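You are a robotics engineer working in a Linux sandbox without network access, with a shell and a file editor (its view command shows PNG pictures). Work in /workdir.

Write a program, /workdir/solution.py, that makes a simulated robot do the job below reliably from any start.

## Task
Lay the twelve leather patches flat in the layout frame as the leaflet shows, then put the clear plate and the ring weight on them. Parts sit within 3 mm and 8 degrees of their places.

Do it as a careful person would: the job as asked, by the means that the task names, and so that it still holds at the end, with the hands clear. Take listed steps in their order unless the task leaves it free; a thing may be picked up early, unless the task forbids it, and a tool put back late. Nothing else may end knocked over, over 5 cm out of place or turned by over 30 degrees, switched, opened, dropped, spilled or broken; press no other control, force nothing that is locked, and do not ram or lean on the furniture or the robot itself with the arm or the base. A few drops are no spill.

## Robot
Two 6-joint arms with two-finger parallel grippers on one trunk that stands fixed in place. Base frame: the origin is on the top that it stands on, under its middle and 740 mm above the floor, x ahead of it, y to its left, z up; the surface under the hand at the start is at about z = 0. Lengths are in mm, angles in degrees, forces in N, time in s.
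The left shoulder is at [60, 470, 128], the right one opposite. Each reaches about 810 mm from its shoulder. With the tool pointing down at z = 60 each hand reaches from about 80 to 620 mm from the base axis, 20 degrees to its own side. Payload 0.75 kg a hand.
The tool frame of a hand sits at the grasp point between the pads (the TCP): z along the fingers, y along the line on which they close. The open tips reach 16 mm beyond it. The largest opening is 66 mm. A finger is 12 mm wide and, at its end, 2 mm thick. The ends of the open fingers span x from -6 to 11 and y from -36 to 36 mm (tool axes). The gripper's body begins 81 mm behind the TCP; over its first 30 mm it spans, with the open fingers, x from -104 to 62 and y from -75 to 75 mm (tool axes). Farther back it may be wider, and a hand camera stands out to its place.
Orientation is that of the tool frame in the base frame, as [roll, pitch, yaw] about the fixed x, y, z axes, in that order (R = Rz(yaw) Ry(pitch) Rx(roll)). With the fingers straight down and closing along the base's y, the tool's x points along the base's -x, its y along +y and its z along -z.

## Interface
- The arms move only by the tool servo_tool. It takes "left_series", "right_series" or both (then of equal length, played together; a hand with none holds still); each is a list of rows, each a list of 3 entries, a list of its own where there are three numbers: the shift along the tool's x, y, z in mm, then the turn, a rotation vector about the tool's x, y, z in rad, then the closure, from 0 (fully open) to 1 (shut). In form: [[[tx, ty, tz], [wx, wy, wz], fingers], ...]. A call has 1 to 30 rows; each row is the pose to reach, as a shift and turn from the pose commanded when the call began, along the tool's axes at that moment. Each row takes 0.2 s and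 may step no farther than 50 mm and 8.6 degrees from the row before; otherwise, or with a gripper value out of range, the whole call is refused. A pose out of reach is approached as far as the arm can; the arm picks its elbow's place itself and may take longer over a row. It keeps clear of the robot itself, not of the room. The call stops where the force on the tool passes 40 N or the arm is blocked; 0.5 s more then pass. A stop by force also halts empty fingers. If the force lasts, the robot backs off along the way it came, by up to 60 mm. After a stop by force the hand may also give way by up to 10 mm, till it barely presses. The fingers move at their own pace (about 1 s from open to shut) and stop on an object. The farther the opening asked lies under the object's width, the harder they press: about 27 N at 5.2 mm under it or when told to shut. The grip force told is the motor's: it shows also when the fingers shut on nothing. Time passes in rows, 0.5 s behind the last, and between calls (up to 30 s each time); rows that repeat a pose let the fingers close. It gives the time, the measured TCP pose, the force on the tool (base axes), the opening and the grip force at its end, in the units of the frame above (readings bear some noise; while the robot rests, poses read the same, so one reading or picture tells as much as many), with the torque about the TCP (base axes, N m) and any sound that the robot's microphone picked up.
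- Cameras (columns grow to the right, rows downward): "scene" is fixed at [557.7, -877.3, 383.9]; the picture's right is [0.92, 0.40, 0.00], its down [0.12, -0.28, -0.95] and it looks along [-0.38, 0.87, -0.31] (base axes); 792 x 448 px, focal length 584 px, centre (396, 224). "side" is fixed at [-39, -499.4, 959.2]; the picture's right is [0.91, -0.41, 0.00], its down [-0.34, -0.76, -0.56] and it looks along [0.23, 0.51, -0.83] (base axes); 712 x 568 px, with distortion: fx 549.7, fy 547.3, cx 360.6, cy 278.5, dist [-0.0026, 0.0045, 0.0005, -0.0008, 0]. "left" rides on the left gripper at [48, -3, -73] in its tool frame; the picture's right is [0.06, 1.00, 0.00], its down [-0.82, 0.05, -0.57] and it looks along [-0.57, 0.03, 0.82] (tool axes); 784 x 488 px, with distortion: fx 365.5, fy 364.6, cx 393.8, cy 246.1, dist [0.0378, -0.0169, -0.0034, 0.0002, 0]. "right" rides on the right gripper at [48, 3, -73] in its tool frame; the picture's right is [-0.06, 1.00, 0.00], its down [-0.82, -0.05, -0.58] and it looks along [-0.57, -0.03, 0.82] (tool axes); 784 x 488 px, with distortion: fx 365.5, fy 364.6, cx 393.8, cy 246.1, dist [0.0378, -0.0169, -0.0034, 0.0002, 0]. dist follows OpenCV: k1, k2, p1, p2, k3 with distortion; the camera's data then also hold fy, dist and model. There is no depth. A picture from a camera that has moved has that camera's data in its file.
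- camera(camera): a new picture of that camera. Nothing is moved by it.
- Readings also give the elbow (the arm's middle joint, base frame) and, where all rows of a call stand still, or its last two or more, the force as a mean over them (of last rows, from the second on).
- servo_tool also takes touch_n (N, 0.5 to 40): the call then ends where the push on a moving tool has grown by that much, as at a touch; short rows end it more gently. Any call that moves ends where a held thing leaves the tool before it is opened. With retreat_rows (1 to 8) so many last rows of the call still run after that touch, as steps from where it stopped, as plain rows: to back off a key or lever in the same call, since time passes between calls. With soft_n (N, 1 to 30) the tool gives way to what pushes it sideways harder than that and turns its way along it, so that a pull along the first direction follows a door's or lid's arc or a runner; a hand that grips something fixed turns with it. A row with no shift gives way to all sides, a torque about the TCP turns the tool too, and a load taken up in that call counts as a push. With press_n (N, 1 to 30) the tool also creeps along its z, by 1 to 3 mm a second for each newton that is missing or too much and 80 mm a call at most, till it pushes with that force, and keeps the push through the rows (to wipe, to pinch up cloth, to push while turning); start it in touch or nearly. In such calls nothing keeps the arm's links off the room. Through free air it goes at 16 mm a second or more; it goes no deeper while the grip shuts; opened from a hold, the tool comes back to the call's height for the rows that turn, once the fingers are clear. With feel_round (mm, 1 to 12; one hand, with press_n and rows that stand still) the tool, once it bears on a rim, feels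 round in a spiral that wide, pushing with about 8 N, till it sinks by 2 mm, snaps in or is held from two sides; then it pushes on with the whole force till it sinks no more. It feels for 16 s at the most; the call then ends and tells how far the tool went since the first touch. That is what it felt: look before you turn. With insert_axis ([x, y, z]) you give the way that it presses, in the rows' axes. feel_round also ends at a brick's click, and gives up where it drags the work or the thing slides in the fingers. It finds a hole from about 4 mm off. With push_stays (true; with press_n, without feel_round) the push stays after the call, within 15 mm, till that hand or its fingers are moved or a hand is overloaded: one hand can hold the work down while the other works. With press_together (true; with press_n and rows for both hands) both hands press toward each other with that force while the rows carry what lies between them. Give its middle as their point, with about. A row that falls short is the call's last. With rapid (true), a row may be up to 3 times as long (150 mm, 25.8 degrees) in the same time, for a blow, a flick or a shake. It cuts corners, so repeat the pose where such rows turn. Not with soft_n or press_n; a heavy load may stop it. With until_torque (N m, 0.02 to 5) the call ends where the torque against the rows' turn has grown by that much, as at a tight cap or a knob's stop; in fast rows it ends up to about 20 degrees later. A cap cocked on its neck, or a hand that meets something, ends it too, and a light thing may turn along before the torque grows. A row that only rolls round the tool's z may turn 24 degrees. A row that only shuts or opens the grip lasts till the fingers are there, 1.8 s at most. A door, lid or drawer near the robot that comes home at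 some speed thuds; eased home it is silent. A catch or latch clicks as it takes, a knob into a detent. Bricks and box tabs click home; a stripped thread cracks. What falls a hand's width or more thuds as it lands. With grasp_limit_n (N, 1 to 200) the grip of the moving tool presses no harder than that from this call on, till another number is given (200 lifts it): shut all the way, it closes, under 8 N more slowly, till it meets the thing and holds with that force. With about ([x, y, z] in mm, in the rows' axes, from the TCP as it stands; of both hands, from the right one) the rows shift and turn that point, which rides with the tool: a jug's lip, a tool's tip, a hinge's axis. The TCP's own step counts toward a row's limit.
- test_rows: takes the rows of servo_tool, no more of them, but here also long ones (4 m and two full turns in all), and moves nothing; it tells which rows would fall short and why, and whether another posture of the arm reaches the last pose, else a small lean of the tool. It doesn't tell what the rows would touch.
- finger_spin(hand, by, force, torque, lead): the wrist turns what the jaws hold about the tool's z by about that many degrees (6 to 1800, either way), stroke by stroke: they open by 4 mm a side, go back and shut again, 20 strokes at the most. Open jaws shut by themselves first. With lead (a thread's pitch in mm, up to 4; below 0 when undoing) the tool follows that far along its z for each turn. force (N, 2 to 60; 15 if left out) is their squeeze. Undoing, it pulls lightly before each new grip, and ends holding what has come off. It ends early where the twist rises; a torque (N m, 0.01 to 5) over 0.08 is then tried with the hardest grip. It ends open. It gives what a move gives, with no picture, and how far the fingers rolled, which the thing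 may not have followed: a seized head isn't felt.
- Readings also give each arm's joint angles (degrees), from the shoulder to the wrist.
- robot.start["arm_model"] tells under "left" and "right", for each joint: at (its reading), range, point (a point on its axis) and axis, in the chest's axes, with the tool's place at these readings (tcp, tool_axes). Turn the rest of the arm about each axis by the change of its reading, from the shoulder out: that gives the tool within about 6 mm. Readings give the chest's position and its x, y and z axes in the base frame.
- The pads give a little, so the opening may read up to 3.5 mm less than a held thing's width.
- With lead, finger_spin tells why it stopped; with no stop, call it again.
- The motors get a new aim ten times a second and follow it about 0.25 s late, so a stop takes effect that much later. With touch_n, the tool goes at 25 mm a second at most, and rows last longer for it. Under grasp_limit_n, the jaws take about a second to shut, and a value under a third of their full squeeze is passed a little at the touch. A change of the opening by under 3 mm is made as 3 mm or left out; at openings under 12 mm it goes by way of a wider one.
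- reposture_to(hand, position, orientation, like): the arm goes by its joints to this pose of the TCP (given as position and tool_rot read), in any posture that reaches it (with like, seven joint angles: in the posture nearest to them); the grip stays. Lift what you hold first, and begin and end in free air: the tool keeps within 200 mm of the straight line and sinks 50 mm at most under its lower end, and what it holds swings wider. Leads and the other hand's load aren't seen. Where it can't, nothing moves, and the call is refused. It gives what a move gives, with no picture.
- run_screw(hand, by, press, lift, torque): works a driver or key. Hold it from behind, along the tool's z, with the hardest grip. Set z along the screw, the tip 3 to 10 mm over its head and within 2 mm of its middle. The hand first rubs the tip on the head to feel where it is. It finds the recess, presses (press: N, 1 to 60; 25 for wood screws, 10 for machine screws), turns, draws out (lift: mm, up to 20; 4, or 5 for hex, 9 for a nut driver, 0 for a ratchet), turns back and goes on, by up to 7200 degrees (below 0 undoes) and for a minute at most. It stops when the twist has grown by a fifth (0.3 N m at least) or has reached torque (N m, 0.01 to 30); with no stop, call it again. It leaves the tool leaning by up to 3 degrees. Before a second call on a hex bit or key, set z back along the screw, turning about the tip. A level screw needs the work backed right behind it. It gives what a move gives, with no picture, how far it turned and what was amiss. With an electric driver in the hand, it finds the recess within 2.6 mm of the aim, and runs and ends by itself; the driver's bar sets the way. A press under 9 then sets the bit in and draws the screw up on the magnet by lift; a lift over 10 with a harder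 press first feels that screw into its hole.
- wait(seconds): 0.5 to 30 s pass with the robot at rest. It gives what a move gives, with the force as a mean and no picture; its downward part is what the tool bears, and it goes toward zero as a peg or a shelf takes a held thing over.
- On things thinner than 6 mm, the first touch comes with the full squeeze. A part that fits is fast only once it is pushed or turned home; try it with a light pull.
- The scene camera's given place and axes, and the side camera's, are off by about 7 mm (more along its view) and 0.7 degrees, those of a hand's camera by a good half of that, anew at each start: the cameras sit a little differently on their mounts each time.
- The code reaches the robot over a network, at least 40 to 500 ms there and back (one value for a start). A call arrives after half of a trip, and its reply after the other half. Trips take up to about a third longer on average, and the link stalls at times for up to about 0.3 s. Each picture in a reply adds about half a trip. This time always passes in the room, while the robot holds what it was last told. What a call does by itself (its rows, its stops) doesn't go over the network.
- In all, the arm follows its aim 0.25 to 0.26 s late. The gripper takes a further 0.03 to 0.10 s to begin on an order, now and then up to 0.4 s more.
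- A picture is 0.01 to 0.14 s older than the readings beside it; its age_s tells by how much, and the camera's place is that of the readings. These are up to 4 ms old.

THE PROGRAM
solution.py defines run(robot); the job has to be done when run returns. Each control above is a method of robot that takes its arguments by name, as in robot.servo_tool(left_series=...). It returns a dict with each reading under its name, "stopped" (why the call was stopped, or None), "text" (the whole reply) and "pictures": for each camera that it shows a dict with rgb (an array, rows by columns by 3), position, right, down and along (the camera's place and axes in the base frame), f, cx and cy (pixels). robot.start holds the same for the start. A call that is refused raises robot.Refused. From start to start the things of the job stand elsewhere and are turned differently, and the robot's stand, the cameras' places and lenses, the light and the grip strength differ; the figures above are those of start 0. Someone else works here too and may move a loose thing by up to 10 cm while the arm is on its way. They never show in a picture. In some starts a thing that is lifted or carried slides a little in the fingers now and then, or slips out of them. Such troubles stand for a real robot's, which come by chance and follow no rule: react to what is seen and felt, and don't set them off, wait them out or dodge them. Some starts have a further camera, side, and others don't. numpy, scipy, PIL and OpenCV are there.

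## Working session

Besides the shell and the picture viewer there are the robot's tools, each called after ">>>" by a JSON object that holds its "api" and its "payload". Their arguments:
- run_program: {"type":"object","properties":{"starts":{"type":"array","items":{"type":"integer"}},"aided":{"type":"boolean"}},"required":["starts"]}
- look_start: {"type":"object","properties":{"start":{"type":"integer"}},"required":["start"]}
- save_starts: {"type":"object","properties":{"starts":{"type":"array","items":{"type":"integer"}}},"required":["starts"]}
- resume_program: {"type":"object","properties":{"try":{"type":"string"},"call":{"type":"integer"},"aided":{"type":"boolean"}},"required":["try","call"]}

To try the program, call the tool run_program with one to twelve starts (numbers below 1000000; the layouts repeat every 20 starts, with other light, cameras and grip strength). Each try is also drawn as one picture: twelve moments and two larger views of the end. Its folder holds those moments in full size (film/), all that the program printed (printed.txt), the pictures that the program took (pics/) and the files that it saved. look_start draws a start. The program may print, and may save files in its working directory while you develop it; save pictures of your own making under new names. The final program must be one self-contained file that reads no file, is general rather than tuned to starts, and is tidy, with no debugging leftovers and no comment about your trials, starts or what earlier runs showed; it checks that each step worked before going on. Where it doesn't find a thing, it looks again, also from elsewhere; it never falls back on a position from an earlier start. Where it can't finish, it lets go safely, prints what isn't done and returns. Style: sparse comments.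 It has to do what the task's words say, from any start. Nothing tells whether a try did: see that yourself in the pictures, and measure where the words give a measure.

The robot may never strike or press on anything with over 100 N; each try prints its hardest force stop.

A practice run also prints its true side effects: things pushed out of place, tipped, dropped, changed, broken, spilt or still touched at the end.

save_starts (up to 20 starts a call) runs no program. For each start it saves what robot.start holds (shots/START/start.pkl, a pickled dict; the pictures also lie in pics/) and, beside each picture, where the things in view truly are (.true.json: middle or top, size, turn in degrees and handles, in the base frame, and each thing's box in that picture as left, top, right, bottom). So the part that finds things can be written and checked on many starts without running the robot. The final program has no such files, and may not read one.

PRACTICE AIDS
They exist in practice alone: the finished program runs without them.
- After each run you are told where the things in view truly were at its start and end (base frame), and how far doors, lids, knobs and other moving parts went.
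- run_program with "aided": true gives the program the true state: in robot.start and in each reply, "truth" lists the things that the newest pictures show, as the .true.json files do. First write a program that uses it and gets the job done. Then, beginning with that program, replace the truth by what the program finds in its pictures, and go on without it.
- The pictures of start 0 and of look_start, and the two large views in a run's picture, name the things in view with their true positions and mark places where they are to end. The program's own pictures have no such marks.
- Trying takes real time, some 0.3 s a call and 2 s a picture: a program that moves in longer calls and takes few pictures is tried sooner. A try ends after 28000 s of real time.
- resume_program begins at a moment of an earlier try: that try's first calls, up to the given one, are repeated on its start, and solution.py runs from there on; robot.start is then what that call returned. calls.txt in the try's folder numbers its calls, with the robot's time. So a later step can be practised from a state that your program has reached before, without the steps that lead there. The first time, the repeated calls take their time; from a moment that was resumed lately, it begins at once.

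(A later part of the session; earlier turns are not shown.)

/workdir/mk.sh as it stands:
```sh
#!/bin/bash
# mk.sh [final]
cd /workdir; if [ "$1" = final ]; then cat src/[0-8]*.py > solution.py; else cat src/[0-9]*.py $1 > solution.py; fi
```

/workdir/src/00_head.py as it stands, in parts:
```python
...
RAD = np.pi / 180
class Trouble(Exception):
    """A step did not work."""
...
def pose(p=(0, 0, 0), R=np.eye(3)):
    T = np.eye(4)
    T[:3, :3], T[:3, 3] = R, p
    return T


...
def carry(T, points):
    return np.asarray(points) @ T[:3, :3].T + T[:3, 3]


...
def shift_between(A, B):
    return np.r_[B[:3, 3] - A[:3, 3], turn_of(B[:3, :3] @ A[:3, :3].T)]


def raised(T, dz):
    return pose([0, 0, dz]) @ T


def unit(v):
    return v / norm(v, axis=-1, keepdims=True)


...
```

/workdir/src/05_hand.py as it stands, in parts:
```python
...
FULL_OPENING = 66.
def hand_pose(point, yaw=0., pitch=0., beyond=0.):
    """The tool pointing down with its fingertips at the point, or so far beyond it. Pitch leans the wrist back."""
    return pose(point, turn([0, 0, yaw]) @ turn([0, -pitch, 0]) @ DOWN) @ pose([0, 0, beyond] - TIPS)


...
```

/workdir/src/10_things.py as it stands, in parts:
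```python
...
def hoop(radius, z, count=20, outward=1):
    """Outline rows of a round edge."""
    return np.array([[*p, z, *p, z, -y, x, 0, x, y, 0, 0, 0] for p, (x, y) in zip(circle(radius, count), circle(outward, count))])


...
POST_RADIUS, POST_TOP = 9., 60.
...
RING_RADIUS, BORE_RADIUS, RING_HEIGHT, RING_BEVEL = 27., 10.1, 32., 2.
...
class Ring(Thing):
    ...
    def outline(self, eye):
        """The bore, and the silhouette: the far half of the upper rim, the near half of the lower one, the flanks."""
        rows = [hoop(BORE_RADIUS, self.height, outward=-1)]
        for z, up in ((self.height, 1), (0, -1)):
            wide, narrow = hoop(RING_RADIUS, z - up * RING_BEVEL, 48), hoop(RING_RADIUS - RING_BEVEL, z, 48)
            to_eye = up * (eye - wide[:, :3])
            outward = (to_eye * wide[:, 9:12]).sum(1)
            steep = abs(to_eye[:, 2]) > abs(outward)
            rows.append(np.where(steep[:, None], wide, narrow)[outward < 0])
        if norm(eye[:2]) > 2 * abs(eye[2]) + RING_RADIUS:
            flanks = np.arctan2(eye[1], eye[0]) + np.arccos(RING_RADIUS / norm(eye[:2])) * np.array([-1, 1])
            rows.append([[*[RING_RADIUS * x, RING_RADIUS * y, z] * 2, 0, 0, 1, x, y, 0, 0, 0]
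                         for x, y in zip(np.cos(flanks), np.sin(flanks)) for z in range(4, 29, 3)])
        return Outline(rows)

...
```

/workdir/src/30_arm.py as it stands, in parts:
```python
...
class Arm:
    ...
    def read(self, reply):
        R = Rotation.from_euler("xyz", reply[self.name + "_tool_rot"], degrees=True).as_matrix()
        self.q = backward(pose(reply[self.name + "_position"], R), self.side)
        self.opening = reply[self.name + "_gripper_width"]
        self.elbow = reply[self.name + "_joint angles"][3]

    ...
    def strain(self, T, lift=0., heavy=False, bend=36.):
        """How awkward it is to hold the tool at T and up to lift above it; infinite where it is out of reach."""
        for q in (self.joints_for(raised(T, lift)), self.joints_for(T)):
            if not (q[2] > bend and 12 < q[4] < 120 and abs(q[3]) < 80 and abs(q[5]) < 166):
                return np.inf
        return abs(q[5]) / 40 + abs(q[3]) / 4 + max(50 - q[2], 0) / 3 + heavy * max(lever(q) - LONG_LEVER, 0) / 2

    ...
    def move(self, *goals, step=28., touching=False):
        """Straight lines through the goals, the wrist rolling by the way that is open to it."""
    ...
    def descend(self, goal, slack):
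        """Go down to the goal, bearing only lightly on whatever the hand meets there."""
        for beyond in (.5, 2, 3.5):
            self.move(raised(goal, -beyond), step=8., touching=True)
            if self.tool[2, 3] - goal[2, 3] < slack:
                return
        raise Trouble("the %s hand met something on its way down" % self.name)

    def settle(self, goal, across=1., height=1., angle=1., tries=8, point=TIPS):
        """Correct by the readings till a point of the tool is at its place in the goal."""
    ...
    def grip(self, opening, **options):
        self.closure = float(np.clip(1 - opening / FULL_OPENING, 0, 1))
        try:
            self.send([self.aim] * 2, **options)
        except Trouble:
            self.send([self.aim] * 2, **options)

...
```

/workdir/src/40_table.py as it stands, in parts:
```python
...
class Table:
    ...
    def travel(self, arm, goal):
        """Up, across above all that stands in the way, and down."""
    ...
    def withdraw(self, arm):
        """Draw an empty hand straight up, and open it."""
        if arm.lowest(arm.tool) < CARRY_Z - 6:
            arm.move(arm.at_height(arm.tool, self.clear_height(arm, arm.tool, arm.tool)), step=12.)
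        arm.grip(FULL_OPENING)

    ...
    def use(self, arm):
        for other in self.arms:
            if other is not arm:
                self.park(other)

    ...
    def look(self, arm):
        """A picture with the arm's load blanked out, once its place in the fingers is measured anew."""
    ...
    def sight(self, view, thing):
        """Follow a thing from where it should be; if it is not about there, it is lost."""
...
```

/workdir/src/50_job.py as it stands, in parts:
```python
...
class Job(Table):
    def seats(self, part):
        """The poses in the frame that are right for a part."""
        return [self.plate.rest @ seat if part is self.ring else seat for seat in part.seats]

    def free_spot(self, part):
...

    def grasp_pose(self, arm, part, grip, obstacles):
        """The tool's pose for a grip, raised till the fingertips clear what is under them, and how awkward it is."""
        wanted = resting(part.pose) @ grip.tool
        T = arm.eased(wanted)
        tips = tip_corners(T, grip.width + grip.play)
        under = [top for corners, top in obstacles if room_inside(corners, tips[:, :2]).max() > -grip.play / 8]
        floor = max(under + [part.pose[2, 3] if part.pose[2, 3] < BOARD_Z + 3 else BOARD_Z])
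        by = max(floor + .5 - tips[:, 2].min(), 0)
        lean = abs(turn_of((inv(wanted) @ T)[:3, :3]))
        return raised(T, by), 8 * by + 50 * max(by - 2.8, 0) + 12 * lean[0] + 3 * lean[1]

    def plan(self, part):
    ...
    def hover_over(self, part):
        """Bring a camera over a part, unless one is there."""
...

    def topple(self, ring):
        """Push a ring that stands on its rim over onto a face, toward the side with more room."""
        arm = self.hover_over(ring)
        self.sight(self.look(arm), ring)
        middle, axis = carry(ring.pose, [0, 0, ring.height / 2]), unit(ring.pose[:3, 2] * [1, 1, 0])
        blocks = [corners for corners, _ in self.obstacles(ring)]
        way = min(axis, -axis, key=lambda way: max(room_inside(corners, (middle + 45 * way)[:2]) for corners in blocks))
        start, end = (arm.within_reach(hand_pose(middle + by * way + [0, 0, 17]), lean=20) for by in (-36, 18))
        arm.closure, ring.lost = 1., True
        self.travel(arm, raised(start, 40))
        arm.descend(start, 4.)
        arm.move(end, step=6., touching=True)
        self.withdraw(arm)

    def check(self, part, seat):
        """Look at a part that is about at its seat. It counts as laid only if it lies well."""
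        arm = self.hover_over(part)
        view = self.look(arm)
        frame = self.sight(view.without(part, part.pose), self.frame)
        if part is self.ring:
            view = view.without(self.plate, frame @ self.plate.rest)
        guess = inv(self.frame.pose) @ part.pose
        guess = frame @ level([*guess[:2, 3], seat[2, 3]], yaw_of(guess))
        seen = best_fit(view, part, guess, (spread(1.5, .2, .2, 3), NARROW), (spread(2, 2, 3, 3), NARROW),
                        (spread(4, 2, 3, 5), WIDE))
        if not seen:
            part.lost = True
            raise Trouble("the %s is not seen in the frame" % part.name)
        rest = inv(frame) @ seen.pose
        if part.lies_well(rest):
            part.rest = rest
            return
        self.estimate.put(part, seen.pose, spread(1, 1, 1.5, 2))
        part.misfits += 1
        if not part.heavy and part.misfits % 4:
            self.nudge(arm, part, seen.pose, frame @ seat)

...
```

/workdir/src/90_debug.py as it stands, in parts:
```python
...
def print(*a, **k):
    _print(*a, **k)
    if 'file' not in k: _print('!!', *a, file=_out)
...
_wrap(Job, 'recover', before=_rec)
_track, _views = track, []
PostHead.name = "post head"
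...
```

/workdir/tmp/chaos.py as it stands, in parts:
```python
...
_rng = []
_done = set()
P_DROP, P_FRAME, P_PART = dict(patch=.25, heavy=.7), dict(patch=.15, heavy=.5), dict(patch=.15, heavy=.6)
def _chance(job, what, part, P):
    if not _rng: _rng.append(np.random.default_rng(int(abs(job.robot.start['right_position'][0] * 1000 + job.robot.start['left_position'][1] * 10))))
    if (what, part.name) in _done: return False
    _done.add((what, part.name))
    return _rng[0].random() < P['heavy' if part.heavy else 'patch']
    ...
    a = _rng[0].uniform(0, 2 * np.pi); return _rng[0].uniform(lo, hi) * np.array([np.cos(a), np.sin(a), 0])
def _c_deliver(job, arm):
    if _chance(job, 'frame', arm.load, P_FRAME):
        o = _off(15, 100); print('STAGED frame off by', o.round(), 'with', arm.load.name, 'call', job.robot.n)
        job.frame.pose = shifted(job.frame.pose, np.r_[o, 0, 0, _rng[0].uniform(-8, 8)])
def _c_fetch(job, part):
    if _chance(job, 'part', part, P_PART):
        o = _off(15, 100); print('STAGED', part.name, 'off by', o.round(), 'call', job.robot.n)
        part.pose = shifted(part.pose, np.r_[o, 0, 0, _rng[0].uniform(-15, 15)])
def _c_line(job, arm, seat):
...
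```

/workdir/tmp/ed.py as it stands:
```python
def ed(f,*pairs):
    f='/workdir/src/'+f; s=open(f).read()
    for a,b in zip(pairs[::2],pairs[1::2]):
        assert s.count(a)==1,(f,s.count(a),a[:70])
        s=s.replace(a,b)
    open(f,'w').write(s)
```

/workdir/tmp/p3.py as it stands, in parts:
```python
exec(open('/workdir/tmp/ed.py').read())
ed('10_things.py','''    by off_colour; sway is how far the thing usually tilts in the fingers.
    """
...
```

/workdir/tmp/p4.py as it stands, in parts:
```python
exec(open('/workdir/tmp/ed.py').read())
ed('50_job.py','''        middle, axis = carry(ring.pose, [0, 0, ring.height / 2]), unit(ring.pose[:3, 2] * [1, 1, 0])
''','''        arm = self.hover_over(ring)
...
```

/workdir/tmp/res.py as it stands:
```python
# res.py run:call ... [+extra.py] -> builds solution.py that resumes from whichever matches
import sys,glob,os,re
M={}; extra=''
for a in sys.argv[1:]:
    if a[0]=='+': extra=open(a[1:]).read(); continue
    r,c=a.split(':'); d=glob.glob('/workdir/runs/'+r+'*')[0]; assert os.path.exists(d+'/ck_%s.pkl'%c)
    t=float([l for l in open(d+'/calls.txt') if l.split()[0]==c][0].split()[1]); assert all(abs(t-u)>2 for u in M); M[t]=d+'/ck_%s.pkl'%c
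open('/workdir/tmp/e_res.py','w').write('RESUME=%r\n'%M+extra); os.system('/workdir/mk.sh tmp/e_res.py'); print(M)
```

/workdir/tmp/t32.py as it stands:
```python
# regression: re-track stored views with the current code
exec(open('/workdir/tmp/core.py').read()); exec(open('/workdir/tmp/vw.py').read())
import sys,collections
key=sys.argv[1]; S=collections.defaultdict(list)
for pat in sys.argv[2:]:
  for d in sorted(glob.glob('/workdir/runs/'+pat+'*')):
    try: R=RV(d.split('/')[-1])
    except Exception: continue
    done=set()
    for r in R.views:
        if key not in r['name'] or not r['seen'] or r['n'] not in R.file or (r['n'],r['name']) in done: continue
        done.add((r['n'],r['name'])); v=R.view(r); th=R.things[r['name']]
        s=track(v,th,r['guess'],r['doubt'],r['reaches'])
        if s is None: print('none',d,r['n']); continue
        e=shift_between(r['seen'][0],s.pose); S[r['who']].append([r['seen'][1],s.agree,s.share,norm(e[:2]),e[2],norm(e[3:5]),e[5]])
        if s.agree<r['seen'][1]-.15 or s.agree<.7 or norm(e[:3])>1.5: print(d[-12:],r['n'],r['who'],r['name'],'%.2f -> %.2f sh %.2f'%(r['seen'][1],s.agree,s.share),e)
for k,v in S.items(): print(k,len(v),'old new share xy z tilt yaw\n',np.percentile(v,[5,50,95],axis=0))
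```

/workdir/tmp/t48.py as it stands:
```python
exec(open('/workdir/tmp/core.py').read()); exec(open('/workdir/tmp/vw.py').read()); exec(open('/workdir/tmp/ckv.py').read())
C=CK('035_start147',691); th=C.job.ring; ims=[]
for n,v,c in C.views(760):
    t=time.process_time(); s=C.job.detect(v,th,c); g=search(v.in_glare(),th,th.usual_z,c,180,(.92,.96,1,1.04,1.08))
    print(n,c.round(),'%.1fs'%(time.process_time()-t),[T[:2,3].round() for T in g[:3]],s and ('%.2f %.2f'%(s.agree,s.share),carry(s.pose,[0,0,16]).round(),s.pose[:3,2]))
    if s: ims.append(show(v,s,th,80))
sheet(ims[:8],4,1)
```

>>> {"api": "resume_program", "payload": {"try": "runs/035_start141", "call": 593, "aided": true}}

```text
start 141: the program ran to its end; ended at 803 s after 6 calls; force stops 0; side effects: none; picture: runs/037_start141/film.png
truly, at the start (base frame, mm): layout frame middle [336.0, 46.0, 19.0], turned -88.0 degrees; leather patch middle [257.0, -241.0, 19.0], turned -81.0 degrees; leather patch middle [255.0, 263.0, 19.0], turned -101.0 degrees; leather patch middle [328.0, -240.0, 19.0], turned -84.0 degrees; leather patch middle [332.0, 353.0, 19.0], turned -95.0 degrees; leather patch middle [326.0, -153.0, 19.0], turned -75.0 degrees; leather patch middle [251.0, 438.0, 19.0], turned -98.0 degrees; leather patch middle [334.0, -324.0, 19.0], turned -85.0 degrees; leather patch middle [333.0, 268.0, 19.0], turned -78.0 degrees; leather patch middle [326.0, 439.0, 19.0], turned -103.0 degrees; leather patch middle [255.0, -155.0, 19.0], turned -82.0 degrees; leather patch middle [255.0, -326.0, 19.0], turned -93.0 degrees; leather patch middle [251.0, 353.0, 19.0], turned -79.0 degrees; pressing plate middle [454.0, 355.0, 51.0], turned -89.0 degrees; ring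 weight middle [122.0, -6.0, 16.0], turned 85.0 degrees; patch board middle [372.0, -239.0, 9.0], turned -89.0 degrees
truly, at the end (base frame, mm): layout frame middle [336.0, 46.0, 19.0], turned -88.0 degrees; leather patch middle [290.0, 121.0, 18.0], turned -89.0 degrees; leather patch middle [333.0, 124.0, 18.0], turned -88.0 degrees; leather patch middle [376.0, 127.0, 18.0], turned -89.0 degrees; leather patch middle [294.0, 71.0, 18.0], turned -88.0 degrees; leather patch middle [339.0, 72.0, 18.0], turned -88.0 degrees; leather patch middle [382.0, 73.0, 18.0], turned -88.0 degrees; leather patch middle [290.0, 17.0, 18.0], turned -88.0 degrees; leather patch middle [331.0, 19.0, 18.0], turned -89.0 degrees; leather patch middle [375.0, 20.0, 18.0], turned -90.0 degrees; leather patch middle [296.0, -36.0, 18.0], turned -88.0 degrees; leather patch middle [340.0, -33.0, 18.0], turned -88.0 degrees; leather patch middle [383.0, -30.0, 18.0], turned -88.0 degrees; pressing plate middle [289.0, 74.0, 58.0], turned -96.0 degrees; ring weight middle [122.0, -6.0, 16.0], turned 85.0 degrees; patch board middle [372.0, -239.0, 9.0], turned -89.0 degrees
Traceback (most recent call last):
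  File "solution.py", line 1734, in run
    _run(L)
    ~~~~^^^
  File "solution.py", line 1626, in run
    job.work()
    ~~~~~~~~^^
  File "solution.py", line 1612, in work
    self.insist(self.find, part)
    ~~~~~~~~~~~^^^^^^^^^^^^^^^^^
  File "solution.py", line 1575, in insist
    return action(*arguments)
  File "solution.py", line 1677, in g
    r = f(self, *a, **k)
  File "solution.py", line 1251, in find
    if not thing.lost or self.spot(view, thing, (x, y)):
                         ~~~~~~~~~^^^^^^^^^^^^^^^^^^^^^
  File "solution.py", line 1211, in spot
    seen = self.detect(view, thing, centre, taken=[T for T in others if T is not None])
  File "solution.py", line 1193, in detect
    trials = [seen for seen in trials if seen and seen.beats(*thing.to_find) and thing.plausible(view, seen.pose)]
                                                                                 ~~~~~~~~~~~~~~~^^^^^^^^^^^^^^^^^
  File "solution.py", line 350, in plausible
    head = track(view, PostHead(), T, spread(1, 1, 1, 1), (3, 3))
  File "solution.py", line 1709, in track
    D('      %s %s:' % (who, thing.name), r and 'agree %.2f share %.2f shift %s' % (r.agree, r.share, shift_between(guess, r.pose) if who not in ('detect', '<listcomp>') else _p6(r.pose).round()))
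                             ^^^^^^^^^^
AttributeError: 'PostHead' object has no attribute 'name'
cpu 3 s, nudges 0
```

>>> {"api": "resume_program", "payload": {"try": "runs/035_start142", "call": 528, "aided": true}}

```text
start 142: the program ran to its end; ended at 886 s after 13 calls; force stops 0; side effects: none; picture: runs/038_start142/film.png
truly, at the start (base frame, mm): layout frame middle [287.0, 13.0, 19.0], turned -99.0 degrees; leather patch middle [249.0, -285.0, 19.0], turned -85.0 degrees; leather patch middle [240.0, 233.0, 19.0], turned -106.0 degrees; leather patch middle [320.0, -290.0, 19.0], turned -88.0 degrees; leather patch middle [324.0, 315.0, 19.0], turned -100.0 degrees; leather patch middle [324.0, -202.0, 19.0], turned -79.0 degrees; leather patch middle [250.0, 407.0, 19.0], turned -103.0 degrees; leather patch middle [320.0, -374.0, 19.0], turned -89.0 degrees; leather patch middle [318.0, 231.0, 19.0], turned -83.0 degrees; leather patch middle [326.0, 402.0, 19.0], turned -108.0 degrees; leather patch middle [252.0, -200.0, 19.0], turned -86.0 degrees; leather patch middle [241.0, -371.0, 19.0], turned -97.0 degrees; leather patch middle [244.0, 323.0, 19.0], turned -84.0 degrees; pressing plate middle [446.0, 308.0, 51.0], turned -94.0 degrees; ring weight middle [451.0, -86.0, 16.0], turned -177.0 degrees; patch board middle [364.0, 313.0, 11.0], turned -94.0 degrees
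truly, at the end (base frame, mm): layout frame middle [287.0, 12.0, 19.0], turned -99.0 degrees; leather patch middle [255.0, 93.0, 18.0], turned -99.0 degrees; leather patch middle [298.0, 89.0, 18.0], turned -100.0 degrees; leather patch middle [343.0, 85.0, 18.0], turned -101.0 degrees; leather patch middle [252.0, 44.0, 18.0], turned -99.0 degrees; leather patch middle [295.0, 36.0, 18.0], turned -99.0 degrees; leather patch middle [337.0, 30.0, 18.0], turned -99.0 degrees; leather patch middle [236.0, -8.0, 18.0], turned -99.0 degrees; leather patch middle [278.0, -13.0, 18.0], turned -99.0 degrees; leather patch middle [320.0, -21.0, 18.0], turned -100.0 degrees; leather patch middle [232.0, -61.0, 18.0], turned -99.0 degrees; leather patch middle [277.0, -65.0, 18.0], turned -100.0 degrees; leather patch middle [319.0, -72.0, 18.0], turned -98.0 degrees; pressing plate middle [267.0, -33.0, 61.0], turned -101.0 degrees; ring weight middle [451.0, -86.0, 16.0], turned -177.0 degrees; patch board middle [364.0, 313.0, 11.0], turned -94.0 degrees
Traceback (most recent call last):
  File "solution.py", line 1734, in run
    _run(L)
    ~~~~^^^
  File "solution.py", line 1626, in run
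    job.work()
    ~~~~~~~~^^
  File "solution.py", line 1612, in work
    self.insist(self.find, part)
    ~~~~~~~~~~~^^^^^^^^^^^^^^^^^
  File "solution.py", line 1575, in insist
    return action(*arguments)
  File "solution.py", line 1677, in g
    r = f(self, *a, **k)
  File "solution.py", line 1251, in find
    if not thing.lost or self.spot(view, thing, (x, y)):
                         ~~~~~~~~~^^^^^^^^^^^^^^^^^^^^^
  File "solution.py", line 1211, in spot
    seen = self.detect(view, thing, centre, taken=[T for T in others if T is not None])
  File "solution.py", line 1193, in detect
    trials = [seen for seen in trials if seen and seen.beats(*thing.to_find) and thing.plausible(view, seen.pose)]
                                                                                 ~~~~~~~~~~~~~~~^^^^^^^^^^^^^^^^^
  File "solution.py", line 350, in plausible
    head = track(view, PostHead(), T, spread(1, 1, 1, 1), (3, 3))
  File "solution.py", line 1709, in track
    D('      %s %s:' % (who, thing.name), r and 'agree %.2f share %.2f shift %s' % (r.agree, r.share, shift_between(guess, r.pose) if who not in ('detect', '<listcomp>') else _p6(r.pose).round()))
                             ^^^^^^^^^^
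AttributeError: 'PostHead' object has no attribute 'name'
cpu 5 s, nudges 0
```

>>> {"api": "resume_program", "payload": {"try": "runs/035_start143", "call": 426, "aided": true}}

```text
start 143: the program ran to its end; ended at 539 s after 2 calls; force stops 0; side effects: none; picture: runs/039_start143/film.png
truly, at the start (base frame, mm): layout frame middle [338.0, 63.0, 19.0], turned -102.0 degrees; leather patch middle [242.0, -235.0, 19.0], turned -86.0 degrees; leather patch middle [250.0, 281.0, 19.0], turned -102.0 degrees; leather patch middle [312.0, -242.0, 19.0], turned -89.0 degrees; leather patch middle [329.0, 369.0, 19.0], turned -96.0 degrees; leather patch middle [319.0, -154.0, 19.0], turned -80.0 degrees; leather patch middle [249.0, 455.0, 19.0], turned -99.0 degrees; leather patch middle [310.0, -326.0, 19.0], turned -90.0 degrees; leather patch middle [328.0, 284.0, 19.0], turned -79.0 degrees; leather patch middle [325.0, 455.0, 19.0], turned -104.0 degrees; leather patch middle [248.0, -150.0, 19.0], turned -87.0 degrees; leather patch middle [232.0, -321.0, 19.0], turned -98.0 degrees; leather patch middle [248.0, 371.0, 19.0], turned -80.0 degrees; pressing plate middle [451.0, 369.0, 51.0], turned -90.0 degrees; ring weight middle [483.0, -185.0, 25.0], turned 143.0 degrees; patch board middle [356.0, -245.0, 9.0], turned -94.0 degrees
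truly, at the end (base frame, mm): layout frame middle [338.0, 63.0, 19.0], turned -102.0 degrees; leather patch middle [311.0, 146.0, 18.0], turned -102.0 degrees; leather patch middle [353.0, 140.0, 18.0], turned -103.0 degrees; leather patch middle [397.0, 133.0, 18.0], turned -102.0 degrees; leather patch middle [304.0, 96.0, 18.0], turned -102.0 degrees; leather patch middle [347.0, 86.0, 18.0], turned -102.0 degrees; leather patch middle [390.0, 79.0, 18.0], turned -101.0 degrees; leather patch middle [288.0, 45.0, 18.0], turned -103.0 degrees; leather patch middle [327.0, 37.0, 18.0], turned -102.0 degrees; leather patch middle [370.0, 28.0, 18.0], turned -103.0 degrees; leather patch middle [280.0, -7.0, 18.0], turned -101.0 degrees; leather patch middle [324.0, -15.0, 18.0], turned -100.0 degrees; leather patch middle [365.0, -23.0, 18.0], turned -103.0 degrees; pressing plate middle [404.0, 95.0, 56.0], turned -102.0 degrees; ring weight middle [483.0, -185.0, 25.0], turned 143.0 degrees; patchwork leaflet middle [637.0, 83.0, 133.0], turned -90.0 degrees
Traceback (most recent call last):
  File "solution.py", line 1734, in run
    _run(L)
    ~~~~^^^
  File "solution.py", line 1626, in run
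    job.work()
    ~~~~~~~~^^
  File "solution.py", line 1612, in work
    self.insist(self.find, part)
    ~~~~~~~~~~~^^^^^^^^^^^^^^^^^
  File "solution.py", line 1575, in insist
    return action(*arguments)
  File "solution.py", line 1677, in g
    r = f(self, *a, **k)
  File "solution.py", line 1251, in find
    if not thing.lost or self.spot(view, thing, (x, y)):
                         ~~~~~~~~~^^^^^^^^^^^^^^^^^^^^^
  File "solution.py", line 1211, in spot
    seen = self.detect(view, thing, centre, taken=[T for T in others if T is not None])
  File "solution.py", line 1193, in detect
    trials = [seen for seen in trials if seen and seen.beats(*thing.to_find) and thing.plausible(view, seen.pose)]
                                                                                 ~~~~~~~~~~~~~~~^^^^^^^^^^^^^^^^^
  File "solution.py", line 350, in plausible
    head = track(view, PostHead(), T, spread(1, 1, 1, 1), (3, 3))
  File "solution.py", line 1709, in track
    D('      %s %s:' % (who, thing.name), r and 'agree %.2f share %.2f shift %s' % (r.agree, r.share, shift_between(guess, r.pose) if who not in ('detect', '<listcomp>') else _p6(r.pose).round()))
                             ^^^^^^^^^^
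AttributeError: 'PostHead' object has no attribute 'name'
cpu 1 s, nudges 0
```

>>> {"api": "resume_program", "payload": {"try": "runs/035_start140", "call": 344, "aided": true}}

```text
start 140: the program ran to its end; ended at 673 s after 216 calls; force stops 0; side effects: none; picture: runs/040_start140/film.png
truly, at the start (base frame, mm): layout frame middle [256.0, -7.0, 19.0], turned -89.0 degrees; leather patch middle [201.0, -316.0, 19.0], turned -79.0 degrees; leather patch middle [195.0, 213.0, 19.0], turned -104.0 degrees; leather patch middle [272.0, -314.0, 19.0], turned -82.0 degrees; leather patch middle [276.0, 299.0, 19.0], turned -98.0 degrees; leather patch middle [268.0, -226.0, 19.0], turned -73.0 degrees; leather patch middle [198.0, 387.0, 19.0], turned -101.0 degrees; leather patch middle [281.0, -398.0, 19.0], turned -83.0 degrees; leather patch middle [273.0, 215.0, 19.0], turned -81.0 degrees; leather patch middle [273.0, 386.0, 19.0], turned -106.0 degrees; leather patch middle [196.0, -231.0, 19.0], turned -80.0 degrees; leather patch middle [202.0, -402.0, 19.0], turned -91.0 degrees; leather patch middle [195.0, 303.0, 19.0], turned -82.0 degrees; pressing plate middle [397.0, 296.0, 51.0], turned -92.0 degrees; ring weight middle [424.0, 11.0, 16.0], turned 12.0 degrees; patch board middle [316.0, -312.0, 9.0], turned -87.0 degrees
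truly, at the end (base frame, mm): layout frame middle [256.0, -7.0, 19.0], turned -89.0 degrees; leather patch middle [209.0, 67.0, 18.0], turned -89.0 degrees; leather patch middle [253.0, 70.0, 18.0], turned -89.0 degrees; leather patch middle [296.0, 73.0, 18.0], turned -90.0 degrees; leather patch middle [215.0, 17.0, 18.0], turned -88.0 degrees; leather patch middle [259.0, 18.0, 18.0], turned -87.0 degrees; leather patch middle [302.0, 20.0, 18.0], turned -88.0 degrees; leather patch middle [211.0, -35.0, 18.0], turned -89.0 degrees; leather patch middle [251.0, -35.0, 18.0], turned -89.0 degrees; leather patch middle [295.0, -34.0, 18.0], turned -88.0 degrees; leather patch middle [215.0, -89.0, 18.0], turned -89.0 degrees; leather patch middle [260.0, -86.0, 18.0], turned -87.0 degrees; leather patch middle [303.0, -84.0, 18.0], turned -88.0 degrees; pressing plate middle [256.0, -8.0, 51.0], turned -89.0 degrees; ring weight middle [257.0, -9.0, 42.0], turned -16.0 degrees; patch board middle [316.0, -312.0, 9.0], turned -87.0 degrees
done
cpu 9 s, nudges 2
```

```bash
cd /workdir && sed -i 's/^_track, _views = track, \[\]/_track, _views = track, []\nPostHead.name = "post head"/' src/90_debug.py; grep -v -E "^ +->|detect" runs/036_start147/dbg.txt | sed -E 's/ +/ /g' | cut -c1-140 | head -70; python - <<'EOF'
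import pickle
L=pickle.load(open('/workdir/runs/036_start147/log.pkl','rb'))
last=None
for i,(n,k,r) in enumerate(L):
    tr=r.get('truth') if r else None
    if not tr: continue
    tr=tr.get('things',tr) if isinstance(tr,dict) else tr
    t=[t for t in tr if 'ring' in t['name']]
    if t and t[0]['centre']!=last: last=t[0]['centre']; print(i,n,r.get('t'),last,t[0]['tilt'])
EOF
```

```text
 find ring weight
 [pic 694 left]
 [pic 696 left]
 [pic 698 left]
 review
 [pic 700 left]
 sight layout frame: agree 1.00 share 0.80 shift [-0.45 -0.72 0.11 -0.11 0.01 0.05]
 review black patch of column 1: agree 0.99 share 1.00 shift [-0.34 0.35 0.07 0.25 -0.02 -0.24]
 review grey patch of column 1: agree 0.92 share 0.71 shift [-0.06 0.54 0. -0.08 0.09 0.57]
 review brown patch of column 1: agree 0.23 share 0.92 shift [ 0.45 0.11 0.07 -0.03 0.07 0.17]
 review brown patch of column 1: agree 1.00 share 0.90 shift [ 0.6 0.4 0.06 -0.23 0.22 0.15]
 review red patch of column 2: agree 1.00 share 1.00 shift [-0.38 0.08 -0.2 -0.08 0.09 -0.12]
 review black patch of column 2: agree 0.62 share 1.00 shift [ 0.24 0.31 0.04 -0.01 -0.05 -0.77]
 review black patch of column 2: agree 0.60 share 1.00 shift [ 0.22 0.3 0.04 -0. -0.04 -0.77]
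 review grey patch of column 2: agree 1.00 share 1.00 shift [ 0.3 -0.21 -0.04 0.07 0.03 -0.79]
 review brown patch of column 3: agree 0.46 share 1.00 shift [-0.7 0.32 -0.08 0.03 -0.02 0.14]
 review brown patch of column 3: agree 0.89 share 1.00 shift [-0.21 0.06 -0.19 0.11 0.04 -0.04]
 review red patch of column 3: agree 0.92 share 1.00 shift [-0.38 -0.02 -0.1 -0.01 0.05 0.15]
 review black patch of column 3: agree 0.76 share 1.00 shift [ 0.36 0.16 0.11 -0.03 -0.19 -0.18]
 review black patch of column 3: agree 0.76 share 1.00 shift [ 0.36 0.17 0.11 -0.03 -0.19 -0.17]
 review black patch of column 4: agree 0.87 share 1.00 shift [-0.36 -0.59 0.02 -0.07 0.08 0.51]
 review grey patch of column 4: agree 0.86 share 0.76 shift [ 0.53 -0.31 0.02 0.14 -0.02 -1. ]
 review red patch of column 4: agree 1.00 share 0.41 shift [-0.16 -0.87 0.07 0.07 -0.09 -0.07]
 review red patch of column 4: agree 1.00 share 0.41 shift [-0.16 -0.87 0.07 0.07 -0.09 -0.07]
 [pic 702 left]
 sight layout frame: agree 0.99 share 0.47 shift [-0.06 0.73 0.44 0.05 0.03 0.03]
 review black patch of column 2: agree 0.89 share 1.00 shift [-0.93 -0.21 -0.04 0.08 0.01 -0.2 ]
 review red patch of column 4: agree 0.84 share 0.77 shift [ 0.68 -0.21 0. 0.18 0.05 -0.01]
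STEP ring weight call 702 t 880.9
 topple ring weight
 [pic 705 right]
 sight ring weight: agree 0.11 share 1.00 shift [-0.03 -1.45 -1.76 0.04 2.58 -0.14]
 sight ring weight: agree 0.32 share 1.00 shift [-6.65 14.47 15.42 1.05 3.19 0.59]
 sight ring weight: agree 0.25 share 1.00 shift [-0.83 10.42 -2.87 2.46 13.41 0.95]
 sight ring weight: agree 0.11 share 1.00 shift [-0.03 -1.45 -1.76 0.04 2.58 -0.14]
 sight ring weight: agree 0.32 share 1.00 shift [-6.65 14.47 15.42 1.05 3.19 0.59]
 sight ring weight: agree 0.25 share 1.00 shift [-0.83 10.42 -2.87 2.46 13.41 0.95]
!! again (call 705): the ring weight is not where it was
STEP ring weight call 705 t 888.2
 find ring weight
 [pic 707 right]
STEP ring weight call 707 t 890.2
 topple ring weight
 [pic 708 right]
 sight ring weight: agree 0.73 share 1.00 shift [-0.22 -0.61 0.07 0.13 0.06 -0.16]
 sight ring weight: agree 0.72 share 1.00 shift [-0.22 -0.63 0.06 0.02 0.06 -0.23]
 sight ring weight: agree 0.72 share 1.00 shift [-0.24 -0.63 0.15 0.09 0.08 -0.18]
 sight ring weight: agree 0.73 share 1.00 shift [-0.22 -0.61 0.07 0.13 0.06 -0.16]
 sight ring weight: agree 0.72 share 1.00 shift [-0.22 -0.63 0.06 0.02 0.06 -0.23]
 sight ring weight: agree 0.72 share 1.00 shift [-0.24 -0.63 0.15 0.09 0.08 -0.18]
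 descend 1 [-0.52 0.75 1.85 0.26 0.01 0.12]
 grip 66.0 -> 66.0
STEP ring weight call 713 t 901.1
 find ring weight
 [pic 715 right]
STEP ring weight call 715 t 902.5
 topple ring weight
 [pic 717 right]
 sight ring weight: agree 0.26 share 1.00 shift [-0.53 -1.37 0.69 -3.79 0.29 -0.22]
 sight ring weight: agree 0.23 share 1.00 shift [-4.03 -0.9 0.44 -3.69 0.67 -0.29]
 sight ring weight: agree 0.23 share 1.00 shift [-4.06 -0.96 0.33 -4.07 0.55 -0.09]
 sight ring weight: agree 0.26 share 1.00 shift [-0.53 -1.37 0.69 -3.79 0.29 -0.22]
 sight ring weight: agree 0.23 share 1.00 shift [-4.03 -0.9 0.44 -3.69 0.67 -0.29]
 sight ring weight: agree 0.23 share 1.00 shift [-4.06 -0.96 0.33 -4.07 0.55 -0.09]
!! again (call 717): the ring weight is not where it was
STEP ring weight call 717 t 905.5
 find ring weight
 [pic 719 right]
STEP ring weight call 719 t 907.5
 topple ring weight
0 start 865.7 [193.0, -34.0, 27.0] 90
711 servo_tool 898.3 [159.0, -30.0, 26.0] 90
723 servo_tool 915.0 [120.0, -25.0, 26.0] 89
724 servo_tool 916.1 [120.0, -26.0, 26.0] 90
736 servo_tool 931.6 [83.0, -26.0, 26.0] 90
752 servo_tool 953.0 [65.0, -26.0, 27.0] 87
753 servo_tool 954.0 [65.0, -27.0, 26.0] 90
765 servo_tool 972.9 [62.0, -27.0, 27.0] 88
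766 servo_tool 974.0 [64.0, -28.0, 26.0] 90
778 servo_tool 992.7 [62.0, -26.0, 27.0] 88
779 servo_tool 993.8 [64.0, -27.0, 26.0] 90
795 servo_tool 1018.5 [62.0, -26.0, 27.0] 88
796 servo_tool 1019.5 [63.0, -27.0, 26.0] 90
807 servo_tool 1036.6 [62.0, -26.0, 27.0] 89
808 servo_tool 1037.7 [63.0, -27.0, 26.0] 90
```

```bash
cd /workdir && cat > tmp/p5.py <<'EOF'
exec(open('/workdir/tmp/ed.py').read())
s=open('/workdir/src/50_job.py').read()
a=s.index('    def topple'); b=s.index('    def check')
s=s[:a]+'''    def topple(self, ring):
        """Turn a ring that stands on its rim so far that it sinks onto a face when it is let go."""
        arm = self.hover_over(ring)
        self.sight(self.look(arm), ring)
        middle, yaw = carry(ring.pose, [0, 0, ring.height / 2]), np.arctan2(ring.pose[1, 2], ring.pose[0, 2]) / RAD
        ways = [[hand_pose(middle, yaw + by, pitch, 10) for pitch in pitches]
                for by in (0, 180) for pitches in ((-20, 35), (35, -20))]
        start, end = min(ways, key=lambda way: sum(arm.strain(T, 45) + 100 * self.meets_post(T) for T in way))
        self.travel(arm, raised(start, 45))
        self.sight(self.look(arm), ring)
        start, end = (pose(carry(ring.pose, [0, 0, ring.height / 2]) - middle) @ T for T in (start, end))
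        arm.settle(raised(start, 20), 3, 3, 3)
        arm.descend(start, 3.)
        ring.lost = True
        arm.grip(0, grasp_limit_n=ring.squeeze)
        arm.move(raised(start, 10), raised(end, 10), step=10.)
        arm.descend(raised(end, 2), 4.)
        arm.grip(FULL_OPENING)
        self.withdraw(arm)

'''+s[b:]
open('/workdir/src/50_job.py','w').write(s)
ed('50_job.py','''    def grasp_pose(self,''','''    def meets_post(self, T):
        """Whether the gripper's body would touch the post of the plate."""
        x, y, z = carry(inv(T) @ self.plate.pose, [0, 0, POST_TOP])
        return -115 < x < 80 and abs(y) < 85 and z < -70

    def grasp_pose(self,''','''12 * lean[0] + 3 * lean[1]
''','''12 * lean[0] + 3 * lean[1] + 200 * self.meets_post(T)
''')
ed('10_things.py','''        rows = [hoop(BORE_RADIUS, self.height, outward=-1)]
''','''        rows = [hoop(BORE_RADIUS, self.height, outward=-1)] if eye[2] > 2 * self.height else []
''','''            to_eye = up * (eye - wide[:, :3])
''','''            to_eye = up * np.sign(eye[2] - z) * (eye - wide[:, :3])
''')
EOF
python tmp/p5.py; python tmp/t48.py | grep -v None | cut -c1-22,70-200; python tmp/t32.py ring 034_start12 | tail -22 | cut -c1-150;  python tmp/res.py 035_start141:593 035_start142:528 035_start143:426 035_start147:691
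```

```text
698 [264.  38.] 1.2s [([203., -35.])] ('0.94 0.55', array([201., -34.,  26.]), array([ 0.99, -0.11,  0.02]))
706 [213.  42.] 1.8s [([199., -29.])] ('0.91 1.00', array([202., -34.,  25.]), array([ 0.99, -0.09,  0.07]))
719 [219. -59.] 2.0s [([208., -44.])] ('1.00 1.00', array([202., -34.,  27.]), array([-0.99,  0.11,  0.  ]))
721 [139. -60.] 2.3s [([222., -32.])] ('1.00 1.00', array([203., -34.,  27.]), array([-0.99,  0.11,  0.01]))
723 [ 60. -60.] 2.4s [([193., -30.])] ('1.00 1.00', array([203., -34.,  28.]), array([ 1.  , -0.1 , -0.01]))
731 [ 222. -221.] 0.8s.76 0.67', array([202., -32.,  17.]), array([-0.99,  0.12, -0.03]))
756 [219. 101.] 2.2s [([198., -35.])] ('0.88 1.00', array([202., -35.,  24.]), array([ 0.99, -0.12,  0.  ]))
034_start127 456 look ring weight 0.35 -> 0.40 sh 0.85 [-0.18  0.36 -0.23  0.24  3.05  0.11]
sight 8 old new share xy z tilt yaw
 [[0.97 0.97 0.74 0.   0.   0.   0.  ]
 [0.98 0.98 0.79 0.   0.   0.   0.  ]
 [1.   1.   0.79 0.   0.   0.   0.  ]]
look 18 old new share xy z tilt yaw
 [[ 0.89  0.89  0.87  0.   -0.07  0.    0.  ]
 [ 1.    1.    0.88  0.    0.    0.    0.  ]
 [ 1.    1.    0.92  0.13  0.    0.61  0.02]]
check 4 old new share xy z tilt yaw
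 [[ 0.78  0.77  1.    0.01 -0.    0.    0.  ]
 [ 0.85  0.8   1.    0.02 -0.    0.01  0.  ]
 [ 0.91  0.83  1.    0.08  0.    0.01  0.01]]
{795.5: '/workdir/runs/035_start141/ck_593.pkl', 854.2: '/workdir/runs/035_start142/ck_528.pkl', 537.3: '/workdir/runs/035_start143/ck_426.pkl', 865.7: '/workdir/runs/035_start147/ck_691.pkl'}
```

>>> {"api": "resume_program", "payload": {"try": "runs/035_start147", "call": 691, "aided": true}}

```text
start 147: the program ran to its end; ended at 997 s after 87 calls; force stops 0; side effects: none; picture: runs/041_start147/film.png
truly, at the start (base frame, mm): layout frame middle [330.0, 50.0, 19.0], turned -97.0 degrees; leather patch middle [247.0, -257.0, 19.0], turned -84.0 degrees; leather patch middle [247.0, 263.0, 19.0], turned -102.0 degrees; leather patch middle [318.0, -261.0, 19.0], turned -87.0 degrees; leather patch middle [325.0, 351.0, 19.0], turned -96.0 degrees; leather patch middle [321.0, -173.0, 19.0], turned -78.0 degrees; leather patch middle [245.0, 438.0, 19.0], turned -99.0 degrees; leather patch middle [319.0, -345.0, 19.0], turned -88.0 degrees; leather patch middle [324.0, 267.0, 19.0], turned -79.0 degrees; leather patch middle [320.0, 438.0, 19.0], turned -104.0 degrees; leather patch middle [250.0, -172.0, 19.0], turned -85.0 degrees; leather patch middle [240.0, -343.0, 19.0], turned -96.0 degrees; leather patch middle [244.0, 353.0, 19.0], turned -80.0 degrees; pressing plate middle [447.0, 352.0, 51.0], turned -90.0 degrees; ring weight middle [438.0, -344.0, 25.0], turned 125.0 degrees; patch board middle [365.0, 352.0, 11.0], turned -90.0 degrees
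truly, at the end (base frame, mm): layout frame middle [330.0, 50.0, 19.0], turned -97.0 degrees; leather patch middle [296.0, 131.0, 18.0], turned -97.0 degrees; leather patch middle [338.0, 127.0, 18.0], turned -97.0 degrees; leather patch middle [382.0, 125.0, 18.0], turned -97.0 degrees; leather patch middle [293.0, 81.0, 18.0], turned -97.0 degrees; leather patch middle [338.0, 76.0, 18.0], turned -97.0 degrees; leather patch middle [380.0, 70.0, 18.0], turned -97.0 degrees; leather patch middle [280.0, 29.0, 18.0], turned -98.0 degrees; leather patch middle [321.0, 24.0, 18.0], turned -97.0 degrees; leather patch middle [364.0, 18.0, 18.0], turned -98.0 degrees; leather patch middle [279.0, -25.0, 18.0], turned -97.0 degrees; leather patch middle [323.0, -28.0, 18.0], turned -96.0 degrees; leather patch middle [365.0, -32.0, 18.0], turned -96.0 degrees; pressing plate middle [331.0, 49.0, 51.0], turned -97.0 degrees; ring weight middle [331.0, 48.0, 42.0], turned 34.0 degrees; patch board middle [365.0, 352.0, 11.0], turned -90.0 degrees
again (call 702): the ring weight is not where it was
done
cpu 15 s, nudges 0
```

>>> {"api": "resume_program", "payload": {"try": "runs/035_start141", "call": 593, "aided": true}}

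```text
start 141: the program ran to its end; ended at 884 s after 83 calls; force stops 0; side effects: none; picture: runs/042_start141/film.png
truly, at the start (base frame, mm): layout frame middle [336.0, 46.0, 19.0], turned -88.0 degrees; leather patch middle [257.0, -241.0, 19.0], turned -81.0 degrees; leather patch middle [255.0, 263.0, 19.0], turned -101.0 degrees; leather patch middle [328.0, -240.0, 19.0], turned -84.0 degrees; leather patch middle [332.0, 353.0, 19.0], turned -95.0 degrees; leather patch middle [326.0, -153.0, 19.0], turned -75.0 degrees; leather patch middle [251.0, 438.0, 19.0], turned -98.0 degrees; leather patch middle [334.0, -324.0, 19.0], turned -85.0 degrees; leather patch middle [333.0, 268.0, 19.0], turned -78.0 degrees; leather patch middle [326.0, 439.0, 19.0], turned -103.0 degrees; leather patch middle [255.0, -155.0, 19.0], turned -82.0 degrees; leather patch middle [255.0, -326.0, 19.0], turned -93.0 degrees; leather patch middle [251.0, 353.0, 19.0], turned -79.0 degrees; pressing plate middle [454.0, 355.0, 51.0], turned -89.0 degrees; ring weight middle [122.0, -6.0, 16.0], turned 85.0 degrees; patch board middle [372.0, -239.0, 9.0], turned -89.0 degrees
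truly, at the end (base frame, mm): layout frame middle [336.0, 46.0, 19.0], turned -88.0 degrees; leather patch middle [290.0, 121.0, 18.0], turned -89.0 degrees; leather patch middle [333.0, 124.0, 18.0], turned -88.0 degrees; leather patch middle [376.0, 127.0, 18.0], turned -89.0 degrees; leather patch middle [294.0, 71.0, 18.0], turned -88.0 degrees; leather patch middle [339.0, 72.0, 18.0], turned -88.0 degrees; leather patch middle [382.0, 73.0, 18.0], turned -88.0 degrees; leather patch middle [290.0, 17.0, 18.0], turned -88.0 degrees; leather patch middle [331.0, 19.0, 18.0], turned -89.0 degrees; leather patch middle [375.0, 20.0, 18.0], turned -90.0 degrees; leather patch middle [296.0, -36.0, 18.0], turned -88.0 degrees; leather patch middle [340.0, -33.0, 18.0], turned -88.0 degrees; leather patch middle [383.0, -30.0, 18.0], turned -88.0 degrees; pressing plate middle [336.0, 45.0, 51.0], turned -89.0 degrees; ring weight middle [337.0, 44.0, 42.0], turned 116.0 degrees; patch board middle [372.0, 354.0, 11.0], turned -89.0 degrees
again (call 601): the layout frame is not where it was
done
cpu 9 s, nudges 0
```

>>> {"api": "resume_program", "payload": {"try": "runs/035_start142", "call": 528, "aided": true}}

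```text
start 142: the program ran to its end; ended at 1019 s after 91 calls; force stops 0; side effects: none; picture: runs/043_start142/film.png
truly, at the start (base frame, mm): layout frame middle [287.0, 13.0, 19.0], turned -99.0 degrees; leather patch middle [249.0, -285.0, 19.0], turned -85.0 degrees; leather patch middle [240.0, 233.0, 19.0], turned -106.0 degrees; leather patch middle [320.0, -290.0, 19.0], turned -88.0 degrees; leather patch middle [324.0, 315.0, 19.0], turned -100.0 degrees; leather patch middle [324.0, -202.0, 19.0], turned -79.0 degrees; leather patch middle [250.0, 407.0, 19.0], turned -103.0 degrees; leather patch middle [320.0, -374.0, 19.0], turned -89.0 degrees; leather patch middle [318.0, 231.0, 19.0], turned -83.0 degrees; leather patch middle [326.0, 402.0, 19.0], turned -108.0 degrees; leather patch middle [252.0, -200.0, 19.0], turned -86.0 degrees; leather patch middle [241.0, -371.0, 19.0], turned -97.0 degrees; leather patch middle [244.0, 323.0, 19.0], turned -84.0 degrees; pressing plate middle [446.0, 308.0, 51.0], turned -94.0 degrees; ring weight middle [451.0, -86.0, 16.0], turned -177.0 degrees; patch board middle [364.0, 313.0, 11.0], turned -94.0 degrees
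truly, at the end (base frame, mm): layout frame middle [287.0, 12.0, 19.0], turned -99.0 degrees; leather patch middle [255.0, 93.0, 18.0], turned -99.0 degrees; leather patch middle [298.0, 89.0, 18.0], turned -100.0 degrees; leather patch middle [342.0, 84.0, 18.0], turned -101.0 degrees; leather patch middle [252.0, 43.0, 18.0], turned -99.0 degrees; leather patch middle [295.0, 36.0, 18.0], turned -99.0 degrees; leather patch middle [337.0, 30.0, 18.0], turned -99.0 degrees; leather patch middle [236.0, -8.0, 18.0], turned -99.0 degrees; leather patch middle [278.0, -13.0, 18.0], turned -99.0 degrees; leather patch middle [320.0, -21.0, 18.0], turned -100.0 degrees; leather patch middle [232.0, -61.0, 18.0], turned -99.0 degrees; leather patch middle [277.0, -65.0, 18.0], turned -100.0 degrees; leather patch middle [319.0, -72.0, 18.0], turned -98.0 degrees; pressing plate middle [287.0, 13.0, 51.0], turned 81.0 degrees; ring weight middle [288.0, 13.0, 42.0], turned -157.0 degrees; patch board middle [364.0, 313.0, 11.0], turned -94.0 degrees
again (call 541): the layout frame is not where it was
done
cpu 9 s, nudges 0
```

>>> {"api": "resume_program", "payload": {"try": "runs/035_start143", "call": 426, "aided": true}}

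```text
start 143: the program ran to its end; ended at 701 s after 130 calls; force stops 0; side effects: none; picture: runs/044_start143/film.png
truly, at the start (base frame, mm): layout frame middle [338.0, 63.0, 19.0], turned -102.0 degrees; leather patch middle [242.0, -235.0, 19.0], turned -86.0 degrees; leather patch middle [250.0, 281.0, 19.0], turned -102.0 degrees; leather patch middle [312.0, -242.0, 19.0], turned -89.0 degrees; leather patch middle [329.0, 369.0, 19.0], turned -96.0 degrees; leather patch middle [319.0, -154.0, 19.0], turned -80.0 degrees; leather patch middle [249.0, 455.0, 19.0], turned -99.0 degrees; leather patch middle [310.0, -326.0, 19.0], turned -90.0 degrees; leather patch middle [328.0, 284.0, 19.0], turned -79.0 degrees; leather patch middle [325.0, 455.0, 19.0], turned -104.0 degrees; leather patch middle [248.0, -150.0, 19.0], turned -87.0 degrees; leather patch middle [232.0, -321.0, 19.0], turned -98.0 degrees; leather patch middle [248.0, 371.0, 19.0], turned -80.0 degrees; pressing plate middle [451.0, 369.0, 51.0], turned -90.0 degrees; ring weight middle [483.0, -185.0, 25.0], turned 143.0 degrees; patch board middle [356.0, -245.0, 9.0], turned -94.0 degrees
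truly, at the end (base frame, mm): layout frame middle [338.0, 63.0, 19.0], turned -102.0 degrees; leather patch middle [311.0, 146.0, 18.0], turned -102.0 degrees; leather patch middle [353.0, 140.0, 18.0], turned -103.0 degrees; leather patch middle [397.0, 133.0, 18.0], turned -102.0 degrees; leather patch middle [304.0, 96.0, 18.0], turned -102.0 degrees; leather patch middle [347.0, 87.0, 18.0], turned -102.0 degrees; leather patch middle [390.0, 79.0, 18.0], turned -101.0 degrees; leather patch middle [288.0, 45.0, 18.0], turned -103.0 degrees; leather patch middle [327.0, 37.0, 18.0], turned -102.0 degrees; leather patch middle [370.0, 28.0, 18.0], turned -103.0 degrees; leather patch middle [280.0, -7.0, 18.0], turned -101.0 degrees; leather patch middle [324.0, -15.0, 18.0], turned -100.0 degrees; leather patch middle [365.0, -23.0, 18.0], turned -102.0 degrees; pressing plate middle [338.0, 63.0, 51.0], turned -102.0 degrees; ring weight middle [338.0, 65.0, 42.0], turned 174.0 degrees; patch board middle [369.0, 369.0, 11.0], turned -90.0 degrees
done
cpu 23 s, nudges 0
```

```bash
cd /workdir && cat > tmp/p6.py <<'EOF'
exec(open('/workdir/tmp/ed.py').read())
ed('50_job.py','''        """The poses in the frame that are right for a part."""
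        return [self.plate.rest @ seat if part is self.ring else seat for seat in part.seats]
''','''        """The poses in the frame that are right for a part. The plate keeps its way round."""
        if part is self.ring:
            return [self.plate.rest @ seat for seat in part.seats]
        return [min(part.seats, key=lambda seat: abs(shift_between(self.frame.pose @ seat, part.pose)[5]))]
''')
EOF
python tmp/p6.py; mkdir -p tmp/bak/src_044 && cp src/*.py tmp/bak/src_044/
python - <<'EOF'
s=open('/workdir/tmp/chaos.py').read()
s=s.replace("P_DROP, P_FRAME, P_PART = dict(patch=.25, heavy=.7), dict(patch=.15, heavy=.5), dict(patch=.15, heavy=.6)",
 "P_DROP, P_FRAME, P_PART, P_EARLY = dict(patch=.08, heavy=.15), dict(patch=.03, heavy=.2), dict(patch=.03, heavy=.2), dict(patch=.4, heavy=.85)")
s=s.replace("def _c_deliver(job, arm):\n","""def _c_deliver(job, arm):
    if _chance(job, 'early', arm.load, P_EARLY):
        way = unit((job.frame.pose - arm.tool)[:3, 3] * [1, 1, 0]) * _rng[0].uniform(0, 1) ** 1.5 * 170
        job.use(arm); job.travel(arm, pose(way) @ arm.tool)
        print('STAGED early drop', arm.load.name[:3], arm.load.name[-1], (arm.tool @ arm.hold)[:3, 3].round(), 'call', job.robot.n)
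        arm.grip(arm.opening + 12); arm.grip(0)
        raise Trouble('the held thing left the tool')
""")
open('/workdir/tmp/chaos2.py','w').write(s)
EOF
./mk.sh tmp/chaos2.py
```

```text
(no output)
```

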